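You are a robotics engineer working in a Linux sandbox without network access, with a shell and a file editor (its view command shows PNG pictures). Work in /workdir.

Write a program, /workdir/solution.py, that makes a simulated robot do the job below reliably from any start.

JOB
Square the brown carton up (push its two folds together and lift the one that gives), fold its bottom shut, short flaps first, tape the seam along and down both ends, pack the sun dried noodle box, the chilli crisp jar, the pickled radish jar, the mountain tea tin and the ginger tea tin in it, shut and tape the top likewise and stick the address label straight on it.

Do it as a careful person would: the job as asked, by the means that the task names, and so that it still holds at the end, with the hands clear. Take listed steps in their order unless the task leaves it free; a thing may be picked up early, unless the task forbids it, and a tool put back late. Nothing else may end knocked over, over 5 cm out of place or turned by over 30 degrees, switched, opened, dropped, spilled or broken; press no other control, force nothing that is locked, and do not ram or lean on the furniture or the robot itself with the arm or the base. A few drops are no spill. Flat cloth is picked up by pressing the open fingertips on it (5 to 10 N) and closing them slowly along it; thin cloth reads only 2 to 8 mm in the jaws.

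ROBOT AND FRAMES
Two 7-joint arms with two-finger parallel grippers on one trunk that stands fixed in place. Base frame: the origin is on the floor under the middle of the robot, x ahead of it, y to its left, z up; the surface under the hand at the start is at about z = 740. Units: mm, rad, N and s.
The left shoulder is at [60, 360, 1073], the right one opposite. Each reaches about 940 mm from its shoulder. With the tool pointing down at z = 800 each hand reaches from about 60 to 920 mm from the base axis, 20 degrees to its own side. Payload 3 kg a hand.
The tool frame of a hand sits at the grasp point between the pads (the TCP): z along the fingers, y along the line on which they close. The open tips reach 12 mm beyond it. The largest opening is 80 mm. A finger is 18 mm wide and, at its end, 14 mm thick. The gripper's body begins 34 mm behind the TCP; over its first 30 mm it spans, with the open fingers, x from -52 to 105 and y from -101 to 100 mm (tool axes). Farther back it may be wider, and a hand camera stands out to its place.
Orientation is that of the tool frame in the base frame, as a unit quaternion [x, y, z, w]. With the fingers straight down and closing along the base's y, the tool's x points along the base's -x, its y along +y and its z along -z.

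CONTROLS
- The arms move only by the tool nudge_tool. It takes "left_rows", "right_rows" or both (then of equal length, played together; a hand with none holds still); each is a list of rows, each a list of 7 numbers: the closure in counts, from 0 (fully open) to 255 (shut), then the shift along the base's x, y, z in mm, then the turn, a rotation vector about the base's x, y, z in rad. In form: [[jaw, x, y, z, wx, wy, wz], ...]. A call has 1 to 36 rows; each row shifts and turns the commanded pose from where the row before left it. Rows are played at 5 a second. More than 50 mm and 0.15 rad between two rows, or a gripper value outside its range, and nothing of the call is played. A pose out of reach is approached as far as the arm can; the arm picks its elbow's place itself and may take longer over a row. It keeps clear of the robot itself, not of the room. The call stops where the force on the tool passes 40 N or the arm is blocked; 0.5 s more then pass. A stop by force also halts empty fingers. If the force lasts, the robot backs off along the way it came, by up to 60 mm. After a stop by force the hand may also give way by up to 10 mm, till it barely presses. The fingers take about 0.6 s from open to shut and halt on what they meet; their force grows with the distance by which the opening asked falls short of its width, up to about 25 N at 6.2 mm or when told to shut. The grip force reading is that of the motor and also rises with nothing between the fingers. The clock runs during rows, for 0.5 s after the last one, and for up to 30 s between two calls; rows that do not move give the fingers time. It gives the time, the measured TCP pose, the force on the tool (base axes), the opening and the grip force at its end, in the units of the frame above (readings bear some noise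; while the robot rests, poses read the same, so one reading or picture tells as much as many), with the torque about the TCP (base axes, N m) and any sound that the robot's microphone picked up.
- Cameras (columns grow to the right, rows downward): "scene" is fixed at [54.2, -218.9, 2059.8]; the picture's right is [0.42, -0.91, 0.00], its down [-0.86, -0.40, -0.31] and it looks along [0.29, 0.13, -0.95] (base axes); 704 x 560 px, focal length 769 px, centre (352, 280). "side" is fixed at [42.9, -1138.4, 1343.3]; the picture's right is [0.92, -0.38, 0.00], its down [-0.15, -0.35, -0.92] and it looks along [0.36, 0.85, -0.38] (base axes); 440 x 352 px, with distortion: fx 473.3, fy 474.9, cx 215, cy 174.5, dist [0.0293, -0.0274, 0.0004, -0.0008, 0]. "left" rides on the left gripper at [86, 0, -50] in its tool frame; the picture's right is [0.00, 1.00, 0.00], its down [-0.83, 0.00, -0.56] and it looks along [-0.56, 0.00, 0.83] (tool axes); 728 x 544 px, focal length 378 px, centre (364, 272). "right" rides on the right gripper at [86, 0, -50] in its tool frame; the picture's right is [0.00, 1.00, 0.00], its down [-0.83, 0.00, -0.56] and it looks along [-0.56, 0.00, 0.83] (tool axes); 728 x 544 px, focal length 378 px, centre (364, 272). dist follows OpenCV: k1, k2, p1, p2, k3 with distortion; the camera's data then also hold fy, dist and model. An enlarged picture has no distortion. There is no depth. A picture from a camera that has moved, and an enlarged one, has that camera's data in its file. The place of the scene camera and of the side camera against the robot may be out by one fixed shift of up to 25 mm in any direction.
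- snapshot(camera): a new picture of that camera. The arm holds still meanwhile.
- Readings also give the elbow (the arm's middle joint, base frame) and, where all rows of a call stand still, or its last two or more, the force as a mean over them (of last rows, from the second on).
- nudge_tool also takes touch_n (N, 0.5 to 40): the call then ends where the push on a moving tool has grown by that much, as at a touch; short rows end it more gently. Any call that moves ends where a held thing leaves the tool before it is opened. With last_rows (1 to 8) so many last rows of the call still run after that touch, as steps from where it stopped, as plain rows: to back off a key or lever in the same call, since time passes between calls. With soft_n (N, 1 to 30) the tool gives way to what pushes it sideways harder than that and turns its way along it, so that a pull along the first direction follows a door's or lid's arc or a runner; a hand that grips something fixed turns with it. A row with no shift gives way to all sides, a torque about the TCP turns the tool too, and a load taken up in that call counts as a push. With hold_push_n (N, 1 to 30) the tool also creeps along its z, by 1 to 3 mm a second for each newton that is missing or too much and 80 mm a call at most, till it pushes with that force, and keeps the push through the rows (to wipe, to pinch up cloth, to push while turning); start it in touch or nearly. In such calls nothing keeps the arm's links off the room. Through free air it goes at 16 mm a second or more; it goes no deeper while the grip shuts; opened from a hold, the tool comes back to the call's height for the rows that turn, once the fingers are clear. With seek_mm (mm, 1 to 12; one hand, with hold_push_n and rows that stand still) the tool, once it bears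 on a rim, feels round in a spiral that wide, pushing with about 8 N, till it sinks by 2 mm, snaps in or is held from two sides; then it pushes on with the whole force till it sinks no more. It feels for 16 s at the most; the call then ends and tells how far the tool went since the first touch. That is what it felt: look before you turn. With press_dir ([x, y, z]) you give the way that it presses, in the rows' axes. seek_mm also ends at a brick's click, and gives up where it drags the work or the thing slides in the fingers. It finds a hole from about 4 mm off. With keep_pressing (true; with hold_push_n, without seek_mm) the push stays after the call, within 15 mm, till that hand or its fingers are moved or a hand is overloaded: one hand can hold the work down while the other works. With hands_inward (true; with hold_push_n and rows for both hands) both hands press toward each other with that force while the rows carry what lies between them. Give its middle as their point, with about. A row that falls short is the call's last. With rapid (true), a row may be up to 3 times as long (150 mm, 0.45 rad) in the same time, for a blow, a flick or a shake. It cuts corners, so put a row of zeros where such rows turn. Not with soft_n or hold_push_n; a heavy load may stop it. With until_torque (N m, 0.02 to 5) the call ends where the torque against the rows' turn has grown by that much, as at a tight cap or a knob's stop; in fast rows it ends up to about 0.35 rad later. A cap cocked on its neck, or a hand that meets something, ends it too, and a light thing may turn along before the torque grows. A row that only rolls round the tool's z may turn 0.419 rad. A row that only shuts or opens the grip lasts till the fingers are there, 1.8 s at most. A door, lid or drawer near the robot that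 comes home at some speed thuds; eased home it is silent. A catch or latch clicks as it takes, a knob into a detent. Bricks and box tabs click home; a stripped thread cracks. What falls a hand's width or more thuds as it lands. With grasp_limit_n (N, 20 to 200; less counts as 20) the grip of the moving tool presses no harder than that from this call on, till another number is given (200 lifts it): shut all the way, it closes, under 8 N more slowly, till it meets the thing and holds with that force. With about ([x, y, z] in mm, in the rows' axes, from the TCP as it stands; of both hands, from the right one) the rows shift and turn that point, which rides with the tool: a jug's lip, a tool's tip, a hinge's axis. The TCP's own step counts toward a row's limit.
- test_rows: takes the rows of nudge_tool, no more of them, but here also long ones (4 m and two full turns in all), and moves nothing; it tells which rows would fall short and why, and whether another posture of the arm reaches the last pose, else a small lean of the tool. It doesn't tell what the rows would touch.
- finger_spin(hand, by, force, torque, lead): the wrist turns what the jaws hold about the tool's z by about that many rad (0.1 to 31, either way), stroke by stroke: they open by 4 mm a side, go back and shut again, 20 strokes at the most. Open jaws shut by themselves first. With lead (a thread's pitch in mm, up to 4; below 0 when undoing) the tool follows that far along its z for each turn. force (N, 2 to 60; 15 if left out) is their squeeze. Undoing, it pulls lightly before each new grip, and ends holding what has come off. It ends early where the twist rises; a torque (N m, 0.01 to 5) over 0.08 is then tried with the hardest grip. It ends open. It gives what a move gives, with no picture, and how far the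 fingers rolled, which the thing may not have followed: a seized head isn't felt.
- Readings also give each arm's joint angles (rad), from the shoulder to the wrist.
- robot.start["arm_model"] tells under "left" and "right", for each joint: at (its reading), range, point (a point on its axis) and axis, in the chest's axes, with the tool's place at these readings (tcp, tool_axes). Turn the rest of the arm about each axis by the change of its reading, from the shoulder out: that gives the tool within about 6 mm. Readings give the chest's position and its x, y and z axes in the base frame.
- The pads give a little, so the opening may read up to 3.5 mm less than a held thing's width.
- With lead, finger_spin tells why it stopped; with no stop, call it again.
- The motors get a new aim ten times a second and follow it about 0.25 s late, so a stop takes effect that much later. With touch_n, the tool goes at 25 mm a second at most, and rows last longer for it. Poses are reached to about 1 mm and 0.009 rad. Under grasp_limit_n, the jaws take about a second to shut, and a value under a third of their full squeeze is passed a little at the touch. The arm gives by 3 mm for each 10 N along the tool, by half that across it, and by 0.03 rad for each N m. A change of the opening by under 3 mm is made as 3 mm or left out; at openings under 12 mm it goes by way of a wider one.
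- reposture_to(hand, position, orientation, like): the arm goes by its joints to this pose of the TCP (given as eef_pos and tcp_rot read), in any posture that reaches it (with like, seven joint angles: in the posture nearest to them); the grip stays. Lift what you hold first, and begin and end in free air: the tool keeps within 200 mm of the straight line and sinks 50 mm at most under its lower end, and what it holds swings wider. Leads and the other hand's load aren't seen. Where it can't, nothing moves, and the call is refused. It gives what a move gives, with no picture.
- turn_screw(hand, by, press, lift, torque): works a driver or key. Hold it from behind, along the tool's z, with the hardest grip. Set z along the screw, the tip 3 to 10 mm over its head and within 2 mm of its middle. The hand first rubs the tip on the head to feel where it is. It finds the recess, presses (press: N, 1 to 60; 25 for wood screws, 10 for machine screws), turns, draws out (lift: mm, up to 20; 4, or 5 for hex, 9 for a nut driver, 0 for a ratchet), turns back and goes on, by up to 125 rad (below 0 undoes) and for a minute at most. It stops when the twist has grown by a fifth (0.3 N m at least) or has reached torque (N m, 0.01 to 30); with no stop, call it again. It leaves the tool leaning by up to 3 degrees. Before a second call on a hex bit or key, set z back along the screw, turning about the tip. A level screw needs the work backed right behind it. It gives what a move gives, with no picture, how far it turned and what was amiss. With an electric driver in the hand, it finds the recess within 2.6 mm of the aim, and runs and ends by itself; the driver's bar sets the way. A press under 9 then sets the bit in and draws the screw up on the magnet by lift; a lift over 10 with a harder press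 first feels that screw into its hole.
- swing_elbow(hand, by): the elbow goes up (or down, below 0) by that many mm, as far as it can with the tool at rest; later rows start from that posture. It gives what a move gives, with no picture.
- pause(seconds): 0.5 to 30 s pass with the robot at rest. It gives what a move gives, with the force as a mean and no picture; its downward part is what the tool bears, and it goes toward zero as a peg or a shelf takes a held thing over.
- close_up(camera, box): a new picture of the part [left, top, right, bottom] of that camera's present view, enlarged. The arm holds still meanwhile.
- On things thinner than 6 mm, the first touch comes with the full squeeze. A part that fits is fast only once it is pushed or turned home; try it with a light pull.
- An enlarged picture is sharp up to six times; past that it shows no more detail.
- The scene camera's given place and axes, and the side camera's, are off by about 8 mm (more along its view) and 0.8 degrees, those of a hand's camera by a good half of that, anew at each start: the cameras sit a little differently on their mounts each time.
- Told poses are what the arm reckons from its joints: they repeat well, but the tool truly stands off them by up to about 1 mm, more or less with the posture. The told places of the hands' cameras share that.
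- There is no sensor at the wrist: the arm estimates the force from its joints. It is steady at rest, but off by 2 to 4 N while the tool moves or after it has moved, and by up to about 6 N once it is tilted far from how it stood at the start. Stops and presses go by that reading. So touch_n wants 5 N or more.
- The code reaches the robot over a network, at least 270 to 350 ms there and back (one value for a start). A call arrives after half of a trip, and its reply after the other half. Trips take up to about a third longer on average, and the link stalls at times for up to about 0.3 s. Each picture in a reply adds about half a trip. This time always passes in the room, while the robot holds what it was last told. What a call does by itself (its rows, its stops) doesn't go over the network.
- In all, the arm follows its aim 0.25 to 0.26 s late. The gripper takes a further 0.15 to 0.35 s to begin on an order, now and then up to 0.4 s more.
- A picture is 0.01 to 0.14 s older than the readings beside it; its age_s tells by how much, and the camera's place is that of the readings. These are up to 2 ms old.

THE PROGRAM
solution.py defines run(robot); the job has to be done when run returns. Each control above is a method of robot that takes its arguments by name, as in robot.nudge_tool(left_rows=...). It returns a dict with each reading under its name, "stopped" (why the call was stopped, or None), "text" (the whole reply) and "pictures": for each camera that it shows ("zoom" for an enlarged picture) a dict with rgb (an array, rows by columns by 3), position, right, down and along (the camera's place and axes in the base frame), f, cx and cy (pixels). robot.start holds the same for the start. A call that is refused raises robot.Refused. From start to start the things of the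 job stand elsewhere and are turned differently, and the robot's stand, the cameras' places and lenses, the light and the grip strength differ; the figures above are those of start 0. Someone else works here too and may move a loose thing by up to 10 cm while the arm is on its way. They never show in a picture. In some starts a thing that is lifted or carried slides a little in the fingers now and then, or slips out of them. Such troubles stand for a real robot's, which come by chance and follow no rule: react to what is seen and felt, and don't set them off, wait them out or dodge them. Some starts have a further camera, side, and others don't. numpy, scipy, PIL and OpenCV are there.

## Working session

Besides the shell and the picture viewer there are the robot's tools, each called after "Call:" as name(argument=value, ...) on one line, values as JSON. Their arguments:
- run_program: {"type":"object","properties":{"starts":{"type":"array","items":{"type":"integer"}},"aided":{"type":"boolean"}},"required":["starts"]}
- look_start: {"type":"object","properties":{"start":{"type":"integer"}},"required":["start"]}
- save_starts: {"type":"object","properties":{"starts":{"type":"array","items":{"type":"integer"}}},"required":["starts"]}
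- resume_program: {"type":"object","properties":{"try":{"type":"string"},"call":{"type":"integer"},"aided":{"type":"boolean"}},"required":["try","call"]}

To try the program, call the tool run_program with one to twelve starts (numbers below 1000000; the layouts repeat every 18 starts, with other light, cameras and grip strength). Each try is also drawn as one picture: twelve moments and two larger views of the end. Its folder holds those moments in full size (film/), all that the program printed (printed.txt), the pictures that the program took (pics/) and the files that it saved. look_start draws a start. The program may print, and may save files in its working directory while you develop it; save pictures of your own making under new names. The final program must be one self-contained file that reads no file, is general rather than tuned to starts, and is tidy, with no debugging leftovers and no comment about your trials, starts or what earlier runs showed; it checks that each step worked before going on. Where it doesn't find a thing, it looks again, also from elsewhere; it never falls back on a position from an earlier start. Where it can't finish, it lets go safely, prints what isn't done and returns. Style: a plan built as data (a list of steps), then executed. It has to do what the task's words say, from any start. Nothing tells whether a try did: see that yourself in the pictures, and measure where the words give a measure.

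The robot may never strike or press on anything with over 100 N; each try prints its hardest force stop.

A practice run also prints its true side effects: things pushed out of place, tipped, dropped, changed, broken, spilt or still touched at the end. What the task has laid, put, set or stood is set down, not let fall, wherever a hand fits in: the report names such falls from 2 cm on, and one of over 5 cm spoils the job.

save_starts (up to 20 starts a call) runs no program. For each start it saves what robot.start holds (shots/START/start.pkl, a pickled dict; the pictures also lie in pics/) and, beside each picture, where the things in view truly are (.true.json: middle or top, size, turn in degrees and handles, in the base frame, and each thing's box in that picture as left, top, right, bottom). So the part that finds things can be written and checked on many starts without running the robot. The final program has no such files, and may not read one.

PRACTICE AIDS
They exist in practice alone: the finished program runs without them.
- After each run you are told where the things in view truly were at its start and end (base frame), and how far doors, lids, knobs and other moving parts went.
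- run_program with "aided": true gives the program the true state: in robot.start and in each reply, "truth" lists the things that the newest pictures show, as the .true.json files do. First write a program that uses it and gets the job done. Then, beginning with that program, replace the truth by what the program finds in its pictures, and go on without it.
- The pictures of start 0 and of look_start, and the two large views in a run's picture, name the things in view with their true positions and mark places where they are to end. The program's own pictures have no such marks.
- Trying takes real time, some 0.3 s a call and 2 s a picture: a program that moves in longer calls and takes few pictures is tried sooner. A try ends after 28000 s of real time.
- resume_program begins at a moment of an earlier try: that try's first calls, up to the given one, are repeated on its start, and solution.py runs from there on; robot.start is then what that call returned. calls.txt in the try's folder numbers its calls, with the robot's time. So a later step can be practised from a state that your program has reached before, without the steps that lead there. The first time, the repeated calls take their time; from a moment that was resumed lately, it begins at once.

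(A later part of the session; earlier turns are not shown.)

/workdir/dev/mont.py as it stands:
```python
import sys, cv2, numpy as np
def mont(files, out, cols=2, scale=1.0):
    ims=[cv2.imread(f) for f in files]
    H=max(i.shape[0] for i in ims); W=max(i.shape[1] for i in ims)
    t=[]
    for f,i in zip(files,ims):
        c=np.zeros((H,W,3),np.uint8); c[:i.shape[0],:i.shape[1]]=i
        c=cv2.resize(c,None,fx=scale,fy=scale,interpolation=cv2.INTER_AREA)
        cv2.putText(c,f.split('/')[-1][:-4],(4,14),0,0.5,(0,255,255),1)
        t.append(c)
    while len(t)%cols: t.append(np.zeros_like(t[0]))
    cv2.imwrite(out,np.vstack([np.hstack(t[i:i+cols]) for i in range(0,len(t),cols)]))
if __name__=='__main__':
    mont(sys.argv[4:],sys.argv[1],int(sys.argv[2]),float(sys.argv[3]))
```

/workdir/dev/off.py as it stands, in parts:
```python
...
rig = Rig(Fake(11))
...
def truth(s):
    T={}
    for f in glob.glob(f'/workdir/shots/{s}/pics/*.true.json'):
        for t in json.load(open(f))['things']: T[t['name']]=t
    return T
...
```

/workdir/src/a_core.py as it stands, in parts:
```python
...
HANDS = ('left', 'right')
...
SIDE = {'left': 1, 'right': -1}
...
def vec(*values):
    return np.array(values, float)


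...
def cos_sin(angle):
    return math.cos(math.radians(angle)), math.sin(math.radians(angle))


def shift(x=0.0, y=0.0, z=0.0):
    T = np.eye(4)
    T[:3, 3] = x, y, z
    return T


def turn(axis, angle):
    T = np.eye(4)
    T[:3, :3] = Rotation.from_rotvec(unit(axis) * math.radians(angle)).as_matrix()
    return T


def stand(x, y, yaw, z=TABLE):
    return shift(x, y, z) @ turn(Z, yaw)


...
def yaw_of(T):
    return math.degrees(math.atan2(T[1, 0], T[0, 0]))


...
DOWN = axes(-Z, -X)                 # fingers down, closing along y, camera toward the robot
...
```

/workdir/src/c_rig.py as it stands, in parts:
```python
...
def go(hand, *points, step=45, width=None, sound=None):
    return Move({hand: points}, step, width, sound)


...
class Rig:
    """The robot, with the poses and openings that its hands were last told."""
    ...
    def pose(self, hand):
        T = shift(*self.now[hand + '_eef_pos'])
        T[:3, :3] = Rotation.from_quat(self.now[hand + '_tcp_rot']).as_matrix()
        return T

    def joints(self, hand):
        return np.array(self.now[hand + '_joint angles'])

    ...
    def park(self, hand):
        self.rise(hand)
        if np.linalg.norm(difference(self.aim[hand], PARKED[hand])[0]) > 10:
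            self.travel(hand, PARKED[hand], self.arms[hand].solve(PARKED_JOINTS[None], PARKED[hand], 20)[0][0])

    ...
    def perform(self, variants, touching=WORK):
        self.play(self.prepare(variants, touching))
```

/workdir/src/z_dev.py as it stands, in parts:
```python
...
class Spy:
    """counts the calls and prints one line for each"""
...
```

```bash
cd /workdir && cat src/c_rig.py src/z_dev.py dev/mk.py dev/off.py
```

```text
# ---------------------------------------------------------------- moving

class Move(NamedTuple):
    ways: dict                      # for one or both hands, equally long lists of poses or of (pose, opening)
    step: float = 45                # the longest row
    width: tuple = None             # the openings between which the jaws must then hold something
    sound: str = None               # what must be heard during it
    joints: dict = {}               # the postures in which hands begin, if they have to travel here first


def go(hand, *points, step=45, width=None, sound=None):
    return Move({hand: points}, step, width, sound)


def both(place, *values, step=45):
    """A move of both hands through place(hand, value) for each value."""
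    return Move({hand: [place(hand, value) for value in values] for hand in HANDS}, step)


def pose_of(point):
    return point[0] if isinstance(point, tuple) else point


def strokes(moves):
    """Equally long lists of the poses through which the moves lead each hand."""
    now = {hand: pose_of(way[0]) for move in moves[::-1] for hand, way in move.ways.items()}
    ways = {hand: [] for move in moves for hand in move.ways}
    for move in moves:
        count = len(next(iter(move.ways.values())))
        for k in range(count - 1, -1, -3)[::-1]:
            now.update({hand: pose_of(way[k]) for hand, way in move.ways.items()})
            for hand in ways:
                ways[hand].append(now[hand])
    return {hand: [pose_of(next(m.ways[hand][0] for m in moves if hand in m.ways))] + way for hand, way in ways.items()}


PARKED = {hand: shift(330, 480 * SIDE[hand], HIGH + 30) @ DOWN for hand in HANDS}
PARKED_JOINTS = vec(0, -0.9, 0, 2.7, 0, 1.4, 0)
WORK = ('table', 'carton')


class Rig:
    """The robot, with the poses and openings that its hands were last told."""

    def __init__(self, robot):
        self.robot, self.now = robot, robot.start
        self.arms = {h: Arm(robot.start['arm_model'][h], robot.start['chest position']) for h in HANDS}
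        self.aim = {h: self.pose(h) for h in HANDS}
        self.jaws = {h: 80 for h in HANDS}
        self.load = {h: None for h in HANDS}        # spheres round what a hand holds
        self.busy = None                            # the hand that must stay where it is
        self.heard = ''
        self.things = {'table': (shift(z=TABLE - 500), vec(3000, 3000, 510)),      # boxes that the arms avoid
                       'mast': (shift(-360), vec(200, 150, 3000)),
                       **{h + ' stand': (shift(50, 360 * SIDE[h], 640), vec(85, 85, 300)) for h in HANDS}}

    def pose(self, hand):
        T = shift(*self.now[hand + '_eef_pos'])
        T[:3, :3] = Rotation.from_quat(self.now[hand + '_tcp_rot']).as_matrix()
        return T

    def joints(self, hand):
        return np.array(self.now[hand + '_joint angles'])

    def force(self, hand):
        return np.array(self.now[hand + '_force'])

    def width(self, hand):
        return self.now[hand + '_grip_width']

    def outline(self, hand, joints=None):
        return self.arms[hand].outline(self.joints(hand) if joints is None else joints, self.load[hand])

    def nudge(self, move, **options):
        """Plays one move. False if it ended at a touch that was asked for."""
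        rows, aim = {h: [] for h in move.ways}, dict(self.aim)
        for points in zip(*move.ways.values()):
            goals = {}
            for hand, point in zip(rows, points):
                goals[hand], self.jaws[hand] = point if isinstance(point, tuple) else (point, self.jaws[hand])
            n = max(row_count(aim[h], goals[h], move.step, 0.14) for h in rows)
            for hand in rows:
                closure = round(255 * (1 - self.jaws[hand] / 80))
                rows[hand] += [[closure] + (np.concatenate(difference(aim[hand], goals[hand])) / n).tolist()] * n
            aim.update(goals)
        self.heard = ''
        for first in range(0, max(map(len, rows.values())), 36):
            self.now = self.robot.nudge_tool(**{h + '_rows': rows[h][first:first + 36] for h in rows}, **options)
            self.heard += ''.join(line for line in self.now['text'].splitlines() if line.startswith('heard'))
            if self.now['stopped'] or 'out of reach' in self.now['text'] or 'other arm' in self.now['text']:
                self.aim = {h: self.pose(h) for h in HANDS}
                if 'touch_n' in options and 'limit' not in (self.now['stopped'] or 'limit'):
                    return False
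                raise Trouble(self.now['stopped'] or 'a pose is out of reach')
        self.aim = aim
        if move.width and not all(move.width[0] < self.width(h) < move.width[1] for h in rows):
            raise Trouble('the jaws do not hold what they should')
        if move.sound and move.sound not in self.heard:
            raise Trouble('no %s was heard' % move.sound)
        return True

    def rise(self, hand):
        if self.aim[hand][2, 3] < HIGH - 60:
            self.nudge(go(hand, raised(self.aim[hand])))

    def route(self, hand, goal, other):
        """A way through free air to these joint angles, past the other arm's outline: (score, joint angles on it)."""
        arm, here = self.arms[hand], self.joints(hand)
        for spread, count in ((0, 1), (0.35, 60), (0.7, 200)):
            via = (here + goal) / 2 + np.random.default_rng(0).normal(0, spread, (count, 7))
            via = np.clip(via, *(arm.limits + [0.15, -0.15]).T)
            paths = np.concatenate([np.linspace(here, via, 9, axis=1)[:, 1:], np.linspace(via, goal, 9, axis=1)[:, 1:]], 1)
            room = np.minimum(self.room(hand, paths[:, :-1], ()), arm_room(self.outline(hand, paths[:, :-1]), other).min(1))
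            score = np.minimum(room, 0.6) - 0.02 * np.abs(np.diff(paths, axis=1)).sum((1, 2)) + 0.02 * np.abs(goal - here).sum()
            if score.max() > 0.45:
                break
        return score.max(), paths[np.argmax(score)]

    def travel(self, hand, pose, goal):
        """Goes to the pose, which the joint angles `goal` reach, in hops that keep the arm on a clear route."""
        score, path = self.route(hand, goal, self.outline(OTHER[hand]))
        if score < 0:
            raise Trouble('no clear way for the %s arm' % hand)
        for k, joints in enumerate(path):
            last = k == len(path) - 1
            corner = k == 7 and not np.allclose(2 * joints, path[6] + path[8])
            if last or corner or np.abs(path[k + 1] - self.joints(hand)).max() > 0.9:
                place, R = (pose[:3, 3], pose[:3, :3]) if last else self.arms[hand].forward(joints)[:2]
                try:
                    self.now = self.robot.reposture_to(hand=hand, position=place.tolist(), like=joints.tolist(),
                                                       orientation=Rotation.from_matrix(R).as_quat().tolist())
                except self.robot.Refused as refusal:
                    if last:
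                        raise Trouble(str(refusal))
                self.aim[hand] = self.pose(hand)
                if self.now['stopped']:
                    raise Trouble(self.now['stopped'])

    def park(self, hand):
        self.rise(hand)
        if np.linalg.norm(difference(self.aim[hand], PARKED[hand])[0]) > 10:
            self.travel(hand, PARKED[hand], self.arms[hand].solve(PARKED_JOINTS[None], PARKED[hand], 20)[0][0])

    def room(self, hand, paths, touching):
        """A score for the room that joint paths leave to the things; the hand may come near those in `touching`."""
        centres, radii = self.outline(hand, paths)
        score = np.inf
        for name, box in self.things.items():
            gaps = box_distance(box, centres, radii).min(1)
            score = np.minimum(score, gaps[:, :LINK_BEADS].min(1) / 100)
            if name not in touching:
                score = np.minimum(score, gaps[:, LINK_BEADS:].min(1) / 60)
        return score

    def postures(self, hand, stroke, touching):
        """The best few distinct joint paths along the stroke, and their scores: over 0 is feasible, 0.6 is easy."""
        arm = self.arms[hand]
        paths, margin = arm.follow(np.vstack([self.joints(hand), arm.seeds(39 * (hand != self.busy))]), np.array(stroke))
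        twist = 0.03 * np.abs(paths[..., [0, 2]]).max(1).sum(1) + 0.015 * np.abs(paths[..., 4]).max(1)
        good = np.argsort(-margin)[:max(1, (margin > 0).sum())]
        paths, score = paths[good], np.minimum(margin[good], 0.6)
        score = np.minimum(score, self.room(hand, paths, touching)) + 0.05 - twist[good]
        keep = []
        for i in np.argsort(-score):
            if len(keep) < 6 and all(np.abs(paths[i, 0] - paths[k, 0]).max() > 0.3 for k in keep):
                keep.append(i)
        return paths[keep], score[keep]

    def rate(self, moves, touching=WORK, floor=-np.inf):
        """The score of the moves and the joint angles to begin them with. Gives up on scores under `floor`."""
        options = {}
        for hand, stroke in filled(strokes(moves), 70, 0.3).items():
            paths, scores = options[hand] = self.postures(hand, stroke, touching)
            if scores[0] < floor:
                return scores[0], None
        if len(options) == 1:
            if OTHER[hand] == self.busy:
                scores = np.minimum(scores, arm_room(self.outline(hand, paths), self.outline(self.busy)).min(1))
            return scores.max(), {hand: paths[np.argmax(scores), 0]}
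        first = list(takewhile(lambda move: list(move.ways) == list(moves[0].ways)[:1], moves))
        alone = len(*filled(strokes(first), 70, 0.3).values()) - 1 if first else 0
        (left, left_scores), (right, right_scores) = options['left'], options['right']
        room = arm_room(self.outline('left', left[:, None, alone::2]), self.outline('right', right[None, :, alone::2]))
        room, scores = room.min(-1), np.minimum.outer(left_scores, right_scores)
        score = np.minimum(scores, room)
        i, k = np.unravel_index(np.argmax(score + 0.05 * (room + np.add.outer(left_scores, right_scores))), score.shape)
        return score[i, k], {'left': left[i, 0], 'right': right[k, 0]}

    def choose(self, variants, touching=WORK, floor=-np.inf, enough=0.5):
        """Of several lists of moves, the best one: (score, joint angles, moves)."""
        best = floor, None, None
        for moves in variants:
            score, joints = self.rate(moves, touching, best[0])
            if score > best[0]:
                best = score, joints, moves
            if best[0] >= enough:
                break
        return best

    def prepare(self, variants, touching=WORK):
        """The moves of the best variant. The first one of each hand tells the posture to travel into."""
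        score, joints, moves = self.choose(variants, touching, 0)
        if moves is None:
            raise Trouble('the arms cannot reach their work')
        joints.pop(self.busy, None)
        return [move._replace(joints={h: joints.pop(h) for h in move.ways if h in joints}) for move in moves]

    def play(self, moves):
        waiting = {hand for move in moves for hand in move.joints}
        for move in moves:
            for hand, joints in move.joints.items():
                other = OTHER[hand]
                self.rise(hand)
                if other != self.busy and (other in waiting or all(other not in m.ways for m in moves)):
                    self.park(other)
                self.travel(hand, pose_of(move.ways[hand][0]), joints)
                waiting.remove(hand)
            self.nudge(move)

    def perform(self, variants, touching=WORK):
        self.play(self.prepare(variants, touching))


# ================================================================ development only
import pickle, time, sys
np.set_printoptions(precision=1, suppress=True, linewidth=200)
class Spy:
    """counts the calls and prints one line for each"""
    def __init__(s, robot, n=0, loud=True):
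        s.r = robot; s.n = n; s.Refused = robot.Refused; s.start = dict(robot.start); s.loud = loud; s.T = {}
        if 'left_eef_pos' not in s.start: s.start.update(s.pause(seconds=0.5))
        if 'arm_model' not in s.start: s.start.update(ARM0)
    def __getattr__(s, name):
        def call(**kw):
            try: r = getattr(s.r, name)(**kw)
            except s.Refused as e:
                print('REFUSED', name, str(e)[:200]); raise
            s.n += 1
            if 'truth' in r and r.get('pictures'): s.T = {t['name']: t for t in r['truth']}
            hands = [h for h in HANDS if h + '_rows' in kw or kw.get('hand') == h]
            extra = [l for l in r['text'].split('\n') if l and not l.startswith(('t:', 'left_', 'right_', 'chest', 'stops so far', 'hardest press', 'left joints', 'right joints', 'left joint', 'right joint'))] if hands else []
            extra = [e for e in extra if 'allow a turn' not in e]
            if hands and (s.loud or extra):
                print('%3d' % s.n, ' | '.join('%s %s F%s w%.0f' % (h[0], np.round(r[h + '_eef_pos']).astype(int), np.round(r[h + '_force']).astype(int), r[h + '_grip_width']) for h in hands),
                      *([np.array(r[hands[0] + '_joint angles'])] if name == 'reposture_to' else []), *[e[:150] for e in extra])
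            return r
        return call
def snap(rig, names=('wall', 'bottom'), cam='side', box=None, around=None, size=200):
    spy = rig.robot
    if around is not None:
        c = CAMS[cam]; d = vec(*around) - c['position']; z = d @ c['along']
        u, v, r = c['cx'] + c['f'] * (d @ c['right']) / z, c['cy'] + c['f'] * (d @ c['down']) / z, c['f'] * size / z
        H, W = c['shape']; box = [int(max(0, u - r)), int(max(0, v - r * .8)), int(min(W, u + r)), int(min(H, v + r * .8))]
    spy.close_up(camera=cam, box=box) if box else spy.snapshot(camera=cam)
    out = []
    for n, t in sorted(spy.T.items()):
        if any(k in n for k in names) and 'leaflet' not in n:
            n = n.replace('brown carton ', '').replace(' flap', '').replace('bottom', 'b').replace(' top', ' t')
            out.append('%s %.0f' % (n, t['now']) if 'now' in t else '%s %s y%s t%s' % (n, t.get('centre', t.get('top')), t.get('yaw'), t.get('tilt')))
    print('%3d SNAP' % spy.n, '; '.join(out))
    return spy.T
def true_carton(rig, near, which='bottom'):
    T = snap(rig, ('left wall', which), around=near[:3, 3], size=260)
    if 'brown carton' not in T or 'brown carton back wall' not in T: T = {**snap(rig, (), cam='scene'), **T}
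    f, k = vec(*T['brown carton']['centre']), vec(*T['brown carton back wall']['centre'])
    F = stand(*(f + k)[:2] / 2, yaw_of(near) + wrap(T['brown carton']['yaw'] - 90 - yaw_of(near), 180), (f + k)[2] / 2)
    rig.things['carton'] = (F, vec(76, 106, 119))
    print('    carton', F[:3, 3], 'yaw %.1f' % yaw_of(F), 'tilt', T['brown carton']['tilt'], 'skew', (k - f) @ F[:3, 1]); return F
def true_gun(rig, near):
    T = snap(rig, ('tape',), around=near); t = T['red tape gun']
    return stand(*t['handles'][0][:2], t['yaw']) @ shift(125, 27.3)
def in_hand(rig):
    T = rig.robot.T
    if 'red tape gun' in T: print('    in hand', apply(np.linalg.inv(rig.pose('right')), [T['red tape gun']['centre'], T['red tape gun']['handles'][0]]).ravel(), rig.now['right_ft_torque'])
def begin(robot, n, left, right, leaflet=(774, -150, 0)):
    rig = Rig(Spy(robot, n)); rig.things['leaflet'] = (stand(*leaflet, 873) @ shift(-48) @ turn(Y, 20), vec(5, 210, 141)); rig.things['feeder'] = (stand(660, 147, 4, 777), vec(60, 60, 38)); rig.jaws = {'left': left, 'right': right}
    return rig
_choose = Rig.choose
def choose(self, variants, touching=WORK, floor=-np.inf, enough=0.5):
    variants = list(variants); r = _choose(self, variants, touching, floor, enough)
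    if floor == 0 and (r[0] < 0.4 or len(variants) > 1): print('    score %.2f' % r[0], [i for i, v in enumerate(variants) if v is r[2]], r[1])
    return r
Rig.choose = choose
_travel = Rig.travel
def travel(self, hand, pose, goal):
    sc = self.route(hand, goal, self.outline(OTHER[hand]))[0]
    if sc < 0.4: print('    route %s %.2f' % (hand, sc))
    _travel(self, hand, pose, goal)
Rig.travel = travel
def true_roller(rig, F):
    rig.robot.close_up(camera='side', box=[100, 20, 360, 230]); T = rig.robot.T
    c, h = apply(np.linalg.inv(F), [T['red tape gun']['centre'], T['red tape gun']['handles'][0]])[:, 1:]
    a = math.atan2(*(c - h)[::-1]) - math.atan2(17.3, 93); u = vec(math.cos(a), math.sin(a))
    cart = apply(np.linalg.inv(F), T['brown carton']['centre'])[1] if 'brown carton' in T else np.nan
    return 'true roller', (h + 233 * u - 34.4 * vec(-u[1], u[0])) * [-1, 1], 'slope %.0f' % -math.degrees(a), 'carton %.0f' % cart
def goods11(rig):
    for n,p in (('jar1',(311,208)),('jar2',(371,225)),('tin1',(442,225)),('tin2',(505,225))): rig.things[n]=(stand(*p,0,774),vec(25,25,34))
    rig.things['noodle']=(stand(630,-45,0,760),vec(22,58,20)); rig.things['gun']=(stand(533,-355,7,769),vec(50,50,29))
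"""mk.py START TAIL: builds solution.py from src/ with the development tail"""
import sys, glob, pickle, numpy as np
st = pickle.load(open(f'/workdir/shots/{int(sys.argv[1]) % 18}/start.pkl', 'rb'))
cams = {c: {**{k: np.array(p[k]).tolist() for k in ('position', 'right', 'down', 'along', 'f', 'cx', 'cy')}, 'shape': p['rgb'].shape[:2]} for c, p in st['pictures'].items() if c in ('side', 'scene')}
s = ''.join(open(f).read() for f in sorted(glob.glob('/workdir/src/*.py')))
s += 'CAMS = %r\nARM0 = %r\n' % (cams, {'arm_model': st['arm_model']})
open('/workdir/solution.py', 'w').write(s + (open(sys.argv[2]).read() if sys.argv[2] != '-' else sys.stdin.read()))
"""offline use of the program's parts"""
import glob, pickle, sys
exec(''.join(open(f).read() for f in sorted(glob.glob('/workdir/src/*.py'))))
class Fake:
    Refused = RuntimeError
    def __init__(s, n): s.start = pickle.load(open(f'/workdir/shots/{n}/start.pkl', 'rb'))
rig = Rig(Fake(11))
def hand_gap(Tl, Tr, load=None, wl=80):
    f = np.array(beads((0,wl/2+7,4),(0,wl/2+13,-26),10,3) + beads((0,-wl/2-7,4),(0,-wl/2-13,-26),10,3))
    a = np.vstack([HAND_BODY, f]); b = HAND_BODY if load is None else np.vstack([HAND_BODY, load])
    return (np.linalg.norm(apply(Tl, a[:, :3])[:, None] - apply(Tr, b[:, :3])[None], axis=-1) - a[:, 3, None] - b[:, 3]).min()
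Rig.choose = _choose
def why(moves, touching=WORK):
    ways = filled(strokes(moves), 70, 0.3); best = {}
    for hand, stroke in ways.items():
        arm = rig.arms[hand]; paths, sc = rig.postures(hand, stroke, touching); best[hand] = paths; q = paths[0]
        err = np.linalg.norm(arm.forward(q)[0] - np.array(stroke)[:, :3, 3], axis=1)
        free = np.minimum(q - arm.limits[:, 0], arm.limits[:, 1] - q); k = np.unravel_index(free.argmin(), free.shape)
        c, r = rig.outline(hand, q)
        rooms = {n: (round(box_distance(b, c, r)[:, :LINK_BEADS].min()), round(box_distance(b, c, r)[:, LINK_BEADS:].min())) for n, b in rig.things.items()}
        print(hand, np.round(sc, 2).tolist(), 'err %.0f at %d/%d' % (err.max(), err.argmax(), len(q)), stroke[err.argmax()][:3, 3], 'limit j%d %.2f at %d' % (k[1] + 1, free.min(), k[0]), 'j4min %.2f j6 %.2f' % (q[:, 3].min(), np.abs(q[:, 5]).min()), {n: v for n, v in rooms.items() if v[0] < 60 or (v[1] < 40 and n not in touching)})
    if len(best) == 2:
        room = arm_room(rig.outline('left', best['left'][0]), rig.outline('right', best['right'][0])); print('arms', np.round(room, 2).tolist())
def scene11():
    rig.things['leaflet'] = (stand(774,-150,0, 873) @ shift(-48) @ turn(Y, 20), vec(5, 210, 141)); rig.things['feeder'] = (stand(660, 147, 4, 777), vec(60, 60, 38))
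import json
def truth(s):
    T={}
    for f in glob.glob(f'/workdir/shots/{s}/pics/*.true.json'):
        for t in json.load(open(f))['things']: T[t['name']]=t
    return T
def scene(n):
    T=truth(n); rig.things={k:v for k,v in rig.things.items() if k in ('table','mast','left stand','right stand')}
    for name,t in T.items():
        if 'jar' in name or 'tin' in name or 'noodle' in name or 'feeder' in name: rig.things[name.split()[0]]=(stand(*t['centre'][:2],t['yaw'],t['centre'][2]),vec(*t['size'])/2)
    if 'carton leaflet' in T: t=T['carton leaflet']; rig.things['leaflet']=(stand(*t['centre'][:2],t['yaw']+90,873) @ shift(-48) @ turn(Y, 20), vec(5, 210, 141))
    if 'red tape gun' in T:
        t=T['red tape gun']; g=stand(*t['handles'][0][:2], t['yaw']) @ shift(125, 27.3)
        rig.things['roll']=(g@shift(0,0,29),vec(46,46,29)); rig.things['handle']=(g@shift(-125,-27.3,29),vec(65,13,17)); rig.things['nose']=(g@shift(80,-45,29),vec(40,28,29))
    return T
```

```bash
cd /workdir && cat src/e_carton.py
```

```text
# ---------------------------------------------------------------- moves on the carton. Its frame has the origin in
# the middle of the walls, x across the seam and away from the robot, y along the seam, z toward the flaps at hand

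BOTTOM_UP, UPRIGHT = TABLE + 119, TABLE + 50        # height of that origin
LID = 52                                            # outer face of the shut flaps
ACROSS = axes(-Z, Y)                                # fingers down, closing across the seam
CARD = (1.5, 8)                                     # what the jaws read on a flap


def placed(frame, moves):
    """The moves, given in the frame's axes, in those of the base."""
    def place(point):
        return (frame @ point[0], point[1]) if isinstance(point, tuple) else frame @ point
    return [move._replace(ways={h: [place(p) for p in way] for h, way in move.ways.items()}) for move in moves]


def from_above(moves):
    """The moves, with each hand coming down from the travelling height and going up to it again."""
    ways, out = strokes(moves), []
    for move in moves:
        fresh = {h: [raised(ways[h][0])] for h in move.ways if all(h not in m.ways for m in out)}
        out += [Move(fresh), move] if fresh else [move]
    return out + [go(hand, raised(way[-1])) for hand, way in ways.items()]


def clear_of_table(carton, foot, head, gap):
    """The carton's pose, moved up or down till its lowest edge is `gap` over the table."""
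    lowest = min(apply(carton, (x, 0, z))[2] for x in (-74, 74) for z in (-foot, head))
    return shift(z=TABLE + gap - lowest) @ carton


def stand_up(lying, goal, hand, camera):
    """Takes the lying carton by its upper long flap and stands it at the goal with that flap up."""
    foot, pitch = goal[2, 3] - TABLE, 35

    def rolled(angle):
        return lying @ shift(-74, 0, -foot) @ turn(Y, angle) @ shift(74, 0, foot)

    def on_flap(carton, skew=0):
        return carton @ shift(72, 0, 100) @ turn(Y, skew) @ axes(-Z, camera * Y)

    start, end = on_flap(lying, pitch), on_flap(goal)
    lift = [(on_flap(rolled(a), pitch - a), 7 + 28 * math.tan(math.radians(pitch - a))) for a in range(0, pitch + 1, 5)]
    carry = [on_flap(clear_of_table(blend(rolled(pitch), goal, s), foot, 119, 14)) for s in np.linspace(0, 1, 9)]
    return from_above([go(hand, (shift(*lying[:3, 2] * 55) @ start, 80), step=30), go(hand, start, step=30),
                       go(hand, lift[0]), go(hand, *lift[1:], step=8), go(hand, (lift[-1][0], 0), width=CARD),
                       go(hand, *carry, step=20, width=CARD), go(hand, end, step=4), go(hand, (end, 40))])


def squeezed(start, way, across, opening):
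    """Both hands press the sides of their fingers on the ends of the carton at `start` and lead it along the way."""
    def at_end(hand, frame, room, lift=0):
        return shift(z=lift) @ frame @ shift(across, SIDE[hand] * (114 + room), 33) @ axes(-Z, SIDE[hand] * Y)

    return from_above([both(lambda hand, lift: (at_end(hand, start, 18, lift), opening), 90),
                       both(lambda hand, room: at_end(hand, start, room), 18, step=15),
                       both(lambda hand, room: at_end(hand, start, room), -3.5, step=4),
                       both(lambda hand, frame: at_end(hand, frame, -3.5), *way, step=8),
                       both(lambda hand, room: at_end(hand, way[-1], room), 45, step=8)])


def carry(carton, goal):
    return squeezed(carton, [shift(z=14) @ blend(carton, goal, s) for s in np.linspace(0, 1, 9)] + [goal], 0, 70)


def tip_over(carton, lying, roll=66):
    """The hands roll the bottom-up carton most of the way; then its edge drags on the table and it turns in the grip."""
    def leaning(angle):
        return lying @ turn(Y, 180) @ shift(74, 0, -48) @ turn(Y, angle - 90) @ shift(-74, 0, 48)

    def slipped(angle):
        return leaning(angle) @ shift(-52, 0, 33) @ turn(Y, roll - angle) @ shift(52, 0, -33)

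    ahead = shift(*lying[:3, 2] * 50) @ leaning(roll)
    way = [clear_of_table(blend(carton, ahead, s), 119, LID, 10) for s in np.linspace(0, 1, 13)]
    return squeezed(carton, way + [slipped(a) for a in np.linspace(roll, 90, 7)], -52, 0)


def fold_short_flap(carton, hand, side, peak=108):
    """The shut fingers take a short flap by its free edge and crease it past the flat."""
    def on_edge(angle, press):
        c, s = cos_sin(angle)
        return shift(-28, side * (102 - 71 * s + 4 * c), 56 + 71 * c + 4 * s - press) @ DOWN

    return from_above(placed(carton, [
        go(hand, (on_edge(0, -7), 0)), go(hand, on_edge(0, 3.5), step=3),
        go(hand, *[on_edge(a, 3.5) for a in np.linspace(0, peak, 19)[1:]], step=8),
        go(hand, *[on_edge(a, 0) for a in np.linspace(peak, 45, 6)[1:]], on_edge(45, -70), step=20)]))


def fold_long_flaps(carton, hand, pitch=0):
    """This hand rolls each long flap in by its end while the other holds down what is folded."""
    holder, end = OTHER[hand], SIDE[hand]

    def pinch(side, angle, out=0):
        c, s = cos_sin(pitch)
        return (shift(70 * side, 0, 48) @ turn(Y, -angle * side) @ shift(2 * side, end * (91 + out), 54)
                @ axes(vec(0, -end * c, -s), Z))

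    def roll(side):
        return [go(hand, (pinch(side, 0, 70), 50), step=30), go(hand, pinch(side, 0), step=20),
                go(hand, (pinch(side, 0), 0), width=CARD), go(hand, *[pinch(side, a) for a in np.linspace(5, 60, 12)])]

    def leave(side):
        return [go(hand, (pinch(side, 60), 12)), go(hand, pinch(side, 60, 70), step=15)]

    def on_far_flap(height):
        return touch((36, -60 * end, LID + height), turn(Y, 25) @ DOWN, (-8, 0, 12))

    def on_short_flaps(height):
        return shift(-38, 0, 56 + height) @ DOWN

    def on_both(height):
        return shift(0, -70 * end, 60 + height) @ axes(-Z, -end * Y)

    return from_above(placed(carton, [
        go(holder, (on_short_flaps(60), 80)), go(holder, on_short_flaps(0), step=10), *roll(1),
        go(holder, on_short_flaps(104)), go(holder, (on_far_flap(95), 0), on_far_flap(40)),
        go(holder, on_far_flap(21), step=8), *leave(1), go(holder, on_far_flap(-1), step=6), *roll(-1),
        go(holder, (on_far_flap(75), 50), step=30), go(holder, on_both(75), on_both(55), step=30),
        go(holder, on_both(30), step=8), *leave(-1), go(holder, on_both(2), step=6), go(holder, on_both(75), step=15)]))


DROOP = 19                                          # the tape gun sags till its handle lies on the hand's camera
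GUN_IN_HAND = turn(Y, DROOP)                        # gun axes: x toward the handle's tail, z toward the plate
GRASP = 70.0                                        # from the roll's middle to the jaws, along the handle
HANDLE = (17, 30)
ROLLER = vec(-108 - GRASP, -34.4, 0)
GUN_BODY = np.array(beads((121, 0, 0), (-2, 0, 0), 19, 6) + beads((-142, -15, -12), (-172, -28, -12), 19, 2)
                    + beads((-142, -15, 12), (-172, -28, 12), 19, 2)
                    + [[30 * math.cos(a) - GRASP, 30 * math.sin(a) + 27, 0, 34] for a in np.arange(6) * math.pi / 3])
GUN_BODY[:, :3] = apply(GUN_IN_HAND, GUN_BODY[:, :3])


def gun_pose(along, height, slope):
    """The roller's axis `along` the pull, which runs toward -y; the handle rises at `slope` over the pull."""
    c, s = cos_sin(slope)
    return touch((0, -along, height), axes(-X, vec(0, -c, s)), ROLLER) @ np.linalg.inv(GUN_IN_HAND)


def holder_pose(along, height, aside=0):
    """One open finger on each long flap; as `aside` goes to 1 the hand turns and leans toward the robot."""
    return shift(0, -along, LID + height) @ turn(Z, 40 * aside) @ turn(X, -25 * aside) @ ACROSS @ shift(-8, 0, -12)


def gun_grasp(gun, lean, above=0):
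    """`gun` has its origin under the roll's middle and its x toward the roller."""
    return gun @ shift(-GRASP, -27.3, 29 + above) @ DOWN @ turn(Y, -lean)


def take_gun(gun, lean):
    grasp = gun_grasp(gun, lean)
    return from_above([go('right', (gun_grasp(gun, lean, 70), 50)), go('right', grasp, step=15),
                       go('right', (grasp, 0), width=HANDLE), go('right', gun_grasp(gun, lean, 100), step=10, width=HANDLE)])


def put_gun(gun, lean):
    """The sagging roller end meets the table first; the gun then levels itself in the jaws as they go down."""
    grasp = gun_grasp(gun, lean, 0.5)
    return from_above([go('right', gun_grasp(gun, lean, 110), step=20), go('right', grasp, step=6),
                       go('right', (grasp, 50)), go('right', gun_grasp(gun, lean, 70), step=15)])


def hold_lid(carton):
    """The left hand presses both long flaps shut and leans out of the gun's way."""
    return placed(carton, [
        go('left', (holder_pose(62, 150), 64)), go('left', holder_pose(62, 55)), go('left', holder_pose(62, 5), step=8),
        go('left', (holder_pose(62, 5), 50), *[holder_pose(62, 5 - 6 * s, s) for s in (0.25, 0.5, 0.75, 1)], step=8),
        go('left', holder_pose(62, -5, 1), step=8)])


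def lay_tape(carton, first, last):
    """Up one end, along the seam and down the other end, with the handle at slopes from `first` to `last`."""
    def gun(*points, step=4, sound=None):
        return go('right', *[gun_pose(*point) for point in points], step=step, sound=sound)

    def holder(along, height, back=0):
        return shift(-back) @ holder_pose(along, height, 1)

    return placed(carton, [
        gun((-135, 100, 105), step=45), gun((-135, 40, first), (-124, 6, first), step=20),
        gun((-108, 6, first), (-104, 42, first), step=3, sound='rip'), gun((-121, 44, first), (-121, 68, 105), step=8),
        gun((-96, 68, 95), (-93, 60, 95), (-84, 60, 95)),
        go('left', holder(62, 30), step=10), go('left', holder(62, 35, 130), holder(-20, 50, 150), step=25),
        gun((0, 60, 85), (80, 60, 72), step=8, sound='rip'),
        go('left', holder(-65, 35, 100), holder(-65, 25), step=25), go('left', holder(-65, -5), step=6),
        gun((102, 60, 70), (124, 61, 65)), gun((124, 58, last), (122, 42, last), step=15),
        gun((111, 42, last), (108, 6, last), step=3, sound='rip'), gun((112, 5, 40), (112, 5, 54), step=8, sound='snap'),
        gun((140, 5, 45), (160, 130, 65), step=20), go('left', holder(-65, 60), step=15)])
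```

```bash
cd /workdir && ls runs | tail -3 && ls runs/$(ls runs | tail -1) && ls runs/$(ls runs | tail -1)/pics | head && df -h /workdir | tail -1 && python3 -c "
import json,glob
f=sorted(glob.glob('shots/11/pics/*left.json'))[0]; print(open(f).read()[:600])
exec(open('dev/off.py').read())
for n,t in truth(11).items(): print(n,{k:v for k,v in t.items() if k not in('name','box')})
print([ (n,truth(n).get('brown carton',{}).get('centre',[0,0,0])[2]) for n in range(18)])
print(rig.robot.start['pictures']['left'].keys())
"
```

```text
081_start11
082_start11
083_start11
calls.txt
film
film.png
pics
printed.txt
solution.py
357_zoom.json
357_zoom.png
362_zoom.json
362_zoom.png
364_zoom.json
364_zoom.png
367_zoom.json
367_zoom.png
369_zoom.json
369_zoom.png
/dev/vda        252G  2.1G   80G   3% /
{"position": [429.7, 317.0, 1145.1], "right": [-0.0013, 1.0, -0.0007], "down": [0.827, 0.0015, 0.5622], "along": [0.5622, 0.0003, -0.827], "f": 377.6, "cx": 364.0, "cy": 272.0, "age_s": 0.046}
brown carton {'centre': [378.0, -52.0, 742.0], 'size': [200.0, 96.0, 4.0], 'yaw': -90.0, 'tilt': 0, 'foot_top_z': [740.0, 743.0]}
sun dried noodle box {'centre': [630.0, -45.0, 760.0], 'size': [116.0, 44.0, 40.0], 'yaw': -90.0, 'tilt': 0, 'foot_top_z': [740.0, 780.0]}
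brown carton inside {'top': [336.0, -52.0, 813.0], 'size': [188.0, 128.0], 'yaw': -90.0}
chilli crisp jar {'centre': [311.0, 208.0, 772.0], 'size': [50.0, 50.0, 64.0], 'yaw': -33.0, 'tilt': 0, 'foot_top_z': [740.0, 804.0]}
pickled radish jar {'centre': [332.0, 110.0, 772.0], 'size': [50.0, 50.0, 64.0], 'yaw': 99.0, 'tilt': 0, 'foot_top_z': [740.0, 804.0]}
mountain tea tin {'centre': [460.0, 184.0, 774.0], 'size': [47.0, 47.0, 68.0], 'yaw': -88.0, 'tilt': 0, 'foot_top_z': [740.0, 808.0]}
ginger tea tin {'centre': [518.0, 116.0, 774.0], 'size': [47.0, 47.0, 68.0], 'yaw': -79.0, 'tilt': 0, 'foot_top_z': [740.0, 808.0]}
address label {'centre': [625.0, 143.0, 815.0], 'size': [62.0, 100.0, 0.0], 'yaw': -86.0, 'tilt': 0, 'foot_top_z': [814.0, 816.0]}
carton leaflet {'centre': [774.0, -150.0, 873.0], 'size': [420.0, 193.0, 265.0], 'yaw': -90.0, 'tilt': 0, 'foot_top_z': [740.0, 1005.0]}
brown carton back top flap {'centre': [462.0, -192.0, 751.0], 'handles': [[489.0, -192.0, 751.0]], 'moves': 'turns', 'axis': [0.0, 1.0, 0.0], 'pivot': [426.0, -192.0, 751.0], 'now': 0.0, 'shut_open': [90.0, 0.0]}
red tape gun {'centre': [500.0, -369.0, 769.0], 'size': [307.0, 125.0, 58.0], 'yaw': 7.0, 'tilt': 0, 'foot_top_z': [740.0, 798.0], 'handles': [[409.0, -398.0, 769.0]]}
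brown carton right top flap {'centre': [458.0, -222.0, 744.0], 'handles': [[485.0, -222.0, 744.0]], 'moves': 'turns', 'axis': [0.0, -1.0, 0.03], 'pivot': [422.0, -222.0, 744.0], 'now': -0.0, 'shut_open': [90.0, 0.0]}
brown carton front top flap {'centre': [461.0, -52.0, 742.0], 'handles': [[489.0, -52.0, 742.0]], 'moves': 'turns', 'axis': [0.0, -1.0, 0.0], 'pivot': [426.0, -52.0, 742.0], 'now': 0.0, 'shut_open': [90.0, 0.0]}
brown carton left top flap {'centre': [457.0, -22.0, 748.0], 'handles': [[485.0, -22.0, 748.0]], 'moves': 'turns', 'axis': [0.0, 1.0, -0.03], 'pivot': [422.0, -22.0, 748.0], 'now': 0.0, 'shut_open': [90.0, 0.0]}
brown carton back wall {'centre': [378.0, -192.0, 751.0], 'moves': 'turns', 'axis': [-1.0, 0.0, 0.0], 'pivot': [378.0, -292.0, 749.0], 'now': 178.0, 'shut_open': [90.0, 0.0]}
brown carton right wall {'centre': [378.0, -222.0, 744.0], 'moves': 'turns', 'axis': [-1.0, 0.0, 0.0], 'pivot': [378.0, -152.0, 743.0], 'now': 2.0, 'shut_open': [90.0, 0.0]}
[(0, 0), (1, 742.0), (2, 742.0), (3, 742.0), (4, 742.0), (5, 742.0), (6, 742.0), (7, 742.0), (8, 742.0), (9, 742.0), (10, 742.0), (11, 742.0), (12, 742.0), (13, 0), (14, 742.0), (15, 742.0), (16, 742.0), (17, 742.0)]
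dict_keys(['position', 'right', 'down', 'along', 'f', 'cx', 'cy', 'age_s', 'rgb'])
```

View /workdir/start0/pics/000_scene.png

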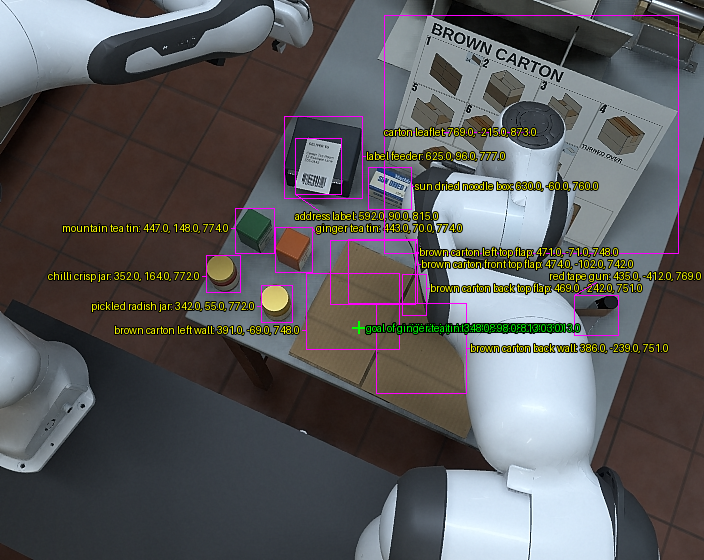

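```bash
cd /workdir && cat > /tmp/t.py <<'EOF'
def look_pose(target, bearing, elevation=56, distance=400):
    c, s = cos_sin(elevation)
    return shift(*target) @ turn(Z, bearing) @ shift(-distance * c, 0, distance * s) @ turn(Y, elevation - 56) @ DOWN @ shift(-86, 0, 50)

def run(robot):
    rig = Rig(Spy(robot, 0, False)); Rig.choose = _choose; Rig.travel = _travel
    T, log = {}, []
    def shot(cam, tag):
        r = rig.robot.snapshot(camera=cam); p = r['pictures'][cam]
        for t in r['truth']: T[t['name']] = t
        log.append(dict(cam=cam, tag=tag, truth=r['truth'], tool=rig.pose(cam) if cam in HANDS else None, joints={h: rig.joints(h) for h in HANDS}, pic={k: v for k, v in p.items() if k != 'rgb'},
                        png=cv2.imencode('.png', p['rgb'])[1].tobytes()))
    def view(hand, poses, tag):
        try:
            rig.perform([[go(hand, p)] for p in poses]); shot(hand, tag)
        except Trouble as e: print(tag, hand, str(e)[:30], end='; ')
    rig.things['far'] = (shift(1300, 0, 700), vec(680, 3000, 305))
    for h in HANDS: rig.park(h)
    shot('scene', 'scene')
    for h in HANDS: view(h, [shift(340, 200 * SIDE[h], 1170) @ DOWN], 'over')
    del rig.things['far']
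    t = T['carton leaflet']; rig.things['leaflet'] = (stand(*t['centre'][:2], t['yaw'] + 90, 873) @ shift(-48) @ turn(Y, 20), vec(5, 210, 141))
    t = T['brown carton']; flat = stand(*t['centre'][:2], t['yaw'] + 90) @ shift(0, -70); yaw = yaw_of(flat)
    def centre(*names): return np.mean([T[n]['centre'] for n in names if n in T], 0)
    for h in ('right', 'left'):
        for b in (0, 90, -90, 180):
            view(h, [look_pose(flat[:3, 3], yaw + b + d, e, 430) for e in (62, 72) for d in (0, 25, -25)], 'flat')
        if h == 'right':
            for b in (0, 90): view(h, [look_pose(centre('red tape gun'), yaw + b + d, 62, 350) for d in (0, -25, 25)], 'gun')
        else:
            for b in (0, -90): view(h, [look_pose(centre('chilli crisp jar', 'pickled radish jar', 'mountain tea tin', 'ginger tea tin'), yaw + b + d, 62, 350) for d in (0, -25, 25)], 'goods')
            view(h, [look_pose(centre('sun dried noodle box'), yaw + d, 56, 330) for d in (0, -25, 25)], 'noodle')
            view(h, [look_pose(centre('address label'), yaw + d, 56, 250) for d in (0, -25, 25)], 'label')
    pickle.dump(dict(log=log, truth=T), open('data.pkl', 'wb'))
EOF
python3 dev/mk.py 11 /tmp/t.py
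```

```text
(no output)
```

Call:
run_program(starts=[18,33], aided=true)

```text
start 18: the program crashed; ended at 18 s after 12 calls; force stops 0; side effects: none; picture: runs/084_start18/film.png
truly, at the start (base frame, mm): brown carton middle [390.0, -99.0, 742.0], turned -92.0 degrees; sun dried noodle box middle [630.0, -60.0, 760.0], turned -90.0 degrees; brown carton inside top [348.0, -98.0, 813.0], turned -92.0 degrees; chilli crisp jar middle [352.0, 164.0, 772.0], turned -162.0 degrees; pickled radish jar middle [342.0, 55.0, 772.0], turned -111.0 degrees; mountain tea tin middle [447.0, 148.0, 774.0], turned 173.0 degrees; ginger tea tin middle [443.0, 70.0, 774.0], turned 177.0 degrees; address label middle [592.0, 90.0, 815.0], turned -78.0 degrees; label feeder middle [625.0, 97.0, 777.0], turned -78.0 degrees; brown carton back top flap middle [470.0, -241.0, 751.0], turned to 0.0 degrees (shut 90.0, open 0.0); red tape gun middle [435.0, -411.0, 769.0], turned -3.0 degrees; brown carton right top flap middle [465.0, -271.0, 744.0], turned to -0.0 degrees (shut 90.0, open 0.0); carton leaflet middle [769.0, -215.0, 873.0], turned -91.0 degrees; brown carton back wall middle [386.0, -239.0, 751.0], turned to 178.0 degrees (shut 90.0, open 0.0); brown carton right wall middle [385.0, -269.0, 744.0], turned to 2.0 degrees (shut 90.0, open 0.0); brown carton front top flap middle [474.0, -102.0, 742.0], turned to 0.0 degrees (shut 90.0, open 0.0)
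truly, at the end (base frame, mm): brown carton middle [390.0, -99.0, 742.0], turned -92.0 degrees; sun dried noodle box middle [630.0, -60.0, 760.0], turned -90.0 degrees; brown carton inside top [348.0, -98.0, 813.0], turned -92.0 degrees; chilli crisp jar middle [352.0, 164.0, 772.0], turned -162.0 degrees; pickled radish jar middle [342.0, 55.0, 772.0], turned -111.0 degrees; mountain tea tin middle [447.0, 148.0, 774.0], turned 173.0 degrees; ginger tea tin middle [443.0, 70.0, 774.0], turned 177.0 degrees; address label middle [592.0, 90.0, 815.0], turned -78.0 degrees; brown carton back bottom flap middle [302.0, -236.0, 751.0], turned to 0.0 degrees (shut 90.0, open 0.0); brown carton back wall middle [386.0, -239.0, 751.0], turned to 178.0 degrees (shut 90.0, open 0.0); brown carton right bottom flap middle [305.0, -266.0, 744.0], turned to -0.0 degrees (shut 90.0, open 0.0); brown carton right wall middle [385.0, -269.0, 744.0], turned to 2.0 degrees (shut 90.0, open 0.0); brown carton back top flap middle [470.0, -241.0, 751.0], turned to 0.0 degrees (shut 90.0, open 0.0); brown carton front bottom flap middle [306.0, -96.0, 742.0], turned to 0.0 degrees (shut 90.0, open 0.0); brown carton left bottom flap middle [311.0, -66.0, 748.0], turned to 0.0 degrees (shut 90.0, open 0.0); brown carton left wall middle [391.0, -69.0, 748.0], turned to 2.0 degrees (shut 90.0, open 0.0)
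truly, parts that move: brown carton back top flap turns from 90 (shut) to 0 (open) degrees: 0 at the start, 0 to 0 on the way, 0 at the end; brown carton right top flap turns from 90 (shut) to 0 (open) degrees: -0 at the start, -0 to -0 on the way, -0 at the end; brown carton back wall turns from 90 (shut) to 0 (open) degrees: 178 at the start, 178 to 178 on the way, 178 at the end; brown carton right wall turns from 90 (shut) to 0 (open) degrees: 2 at the start, 2 to 2 on the way, 2 at the end; brown carton front top flap turns from 90 (shut) to 0 (open) degrees: 0 at the start, 0 to 0 on the way, 0 at the end; brown carton left top flap turns from 90 (shut) to 0 (open) degrees: 0 at the start, 0 to 0 on the way, 0 at the end; brown carton right bottom flap turns from 90 (shut) to 0 (open) degrees: -0 at the start, -0 to -0 on the way, -0 at the end; brown carton back bottom flap turns from 90 (shut) to 0 (open) degrees: 0 at the start, 0 to 0 on the way, 0 at the end
Traceback (most recent call last):
  File "solution.py", line 719, in run
    t = T['carton leaflet']; rig.things['leaflet'] = (stand(*t['centre'][:2], t['yaw'] + 90, 873) @ shift(-48) @ turn(Y, 20), vec(5, 210, 141))
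        ~^^^^^^^^^^^^^^^^^^
KeyError: 'carton leaflet'

start 33: the program crashed; ended at 17 s after 12 calls; force stops 0; side effects: none; picture: runs/084_start33/film.png
truly, at the start (base frame, mm): brown carton middle [682.0, -95.0, 742.0], turned -45.0 degrees; sun dried noodle box middle [771.0, 49.0, 760.0], turned -45.0 degrees; brown carton inside top [653.0, -125.0, 813.0], turned -45.0 degrees; chilli crisp jar middle [388.0, -39.0, 772.0], turned -172.0 degrees; pickled radish jar middle [477.0, -83.0, 772.0], turned -64.0 degrees; mountain tea tin middle [515.0, 71.0, 774.0], turned -45.0 degrees; ginger tea tin middle [550.0, 13.0, 774.0], turned 121.0 degrees; address label middle [619.0, 121.0, 815.0], turned -45.0 degrees; brown carton back bottom flap middle [722.0, -254.0, 751.0], turned to 0.0 degrees (shut 90.0, open 0.0); brown carton right bottom flap middle [746.0, -272.0, 744.0], turned to -0.0 degrees (shut 90.0, open 0.0); brown carton front bottom flap middle [623.0, -155.0, 742.0], turned to 0.0 degrees (shut 90.0, open 0.0); brown carton left bottom flap middle [605.0, -131.0, 748.0], turned to 0.0 degrees (shut 90.0, open 0.0); brown carton back wall middle [781.0, -194.0, 751.0], turned to 178.0 degrees (shut 90.0, open 0.0); label feeder middle [642.0, 144.0, 777.0], turned -45.0 degrees; brown carton right wall middle [803.0, -216.0, 744.0], turned to 2.0 degrees (shut 90.0, open 0.0); brown carton left wall middle [661.0, -74.0, 748.0], turned to 2.0 degrees (shut 90.0, open 0.0)
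truly, at the end (base frame, mm): brown carton middle [682.0, -95.0, 742.0], turned -45.0 degrees; sun dried noodle box middle [771.0, 49.0, 760.0], turned -45.0 degrees; brown carton inside top [653.0, -125.0, 813.0], turned -45.0 degrees; chilli crisp jar middle [388.0, -39.0, 772.0], turned -172.0 degrees; pickled radish jar middle [477.0, -83.0, 772.0], turned -64.0 degrees; mountain tea tin middle [515.0, 71.0, 774.0], turned -45.0 degrees; ginger tea tin middle [550.0, 13.0, 774.0], turned 121.0 degrees; address label middle [619.0, 121.0, 815.0], turned -45.0 degrees
truly, parts that move: brown carton back bottom flap turns from 90 (shut) to 0 (open) degrees: 0 at the start, 0 to 0 on the way, 0 at the end; brown carton right bottom flap turns from 90 (shut) to 0 (open) degrees: -0 at the start, -0 to -0 on the way, -0 at the end; brown carton front bottom flap turns from 90 (shut) to 0 (open) degrees: 0 at the start, 0 to 0 on the way, 0 at the end; brown carton left bottom flap turns from 90 (shut) to 0 (open) degrees: 0 at the start, 0 to 0 on the way, 0 at the end; brown carton back wall turns from 90 (shut) to 0 (open) degrees: 178 at the start, 178 to 178 on the way, 178 at the end; brown carton right wall turns from 90 (shut) to 0 (open) degrees: 2 at the start, 2 to 2 on the way, 2 at the end; brown carton left wall turns from 90 (shut) to 0 (open) degrees: 2 at the start, 2 to 2 on the way, 2 at the end; brown carton back top flap turns from 90 (shut) to 0 (open) degrees: 0 at the start, 0 to 0 on the way, 0 at the end
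Traceback (most recent call last):
  File "solution.py", line 719, in run
    t = T['carton leaflet']; rig.things['leaflet'] = (stand(*t['centre'][:2], t['yaw'] + 90, 873) @ shift(-48) @ turn(Y, 20), vec(5, 210, 141))
        ~^^^^^^^^^^^^^^^^^^
KeyError: 'carton leaflet'
```

```bash
cd /workdir && python3 dev/mont.py pics/m.png 3 0.7 runs/084_start18/pics/*.png runs/084_start33/pics/*.png; ls runs/084_start18/pics
```

```text
000_left.json
000_left.png
000_right.json
000_right.png
000_scene.json
000_scene.png
000_side.json
000_side.png
006_scene.json
006_scene.png
009_left.json
009_left.png
014_right.json
014_right.png
```

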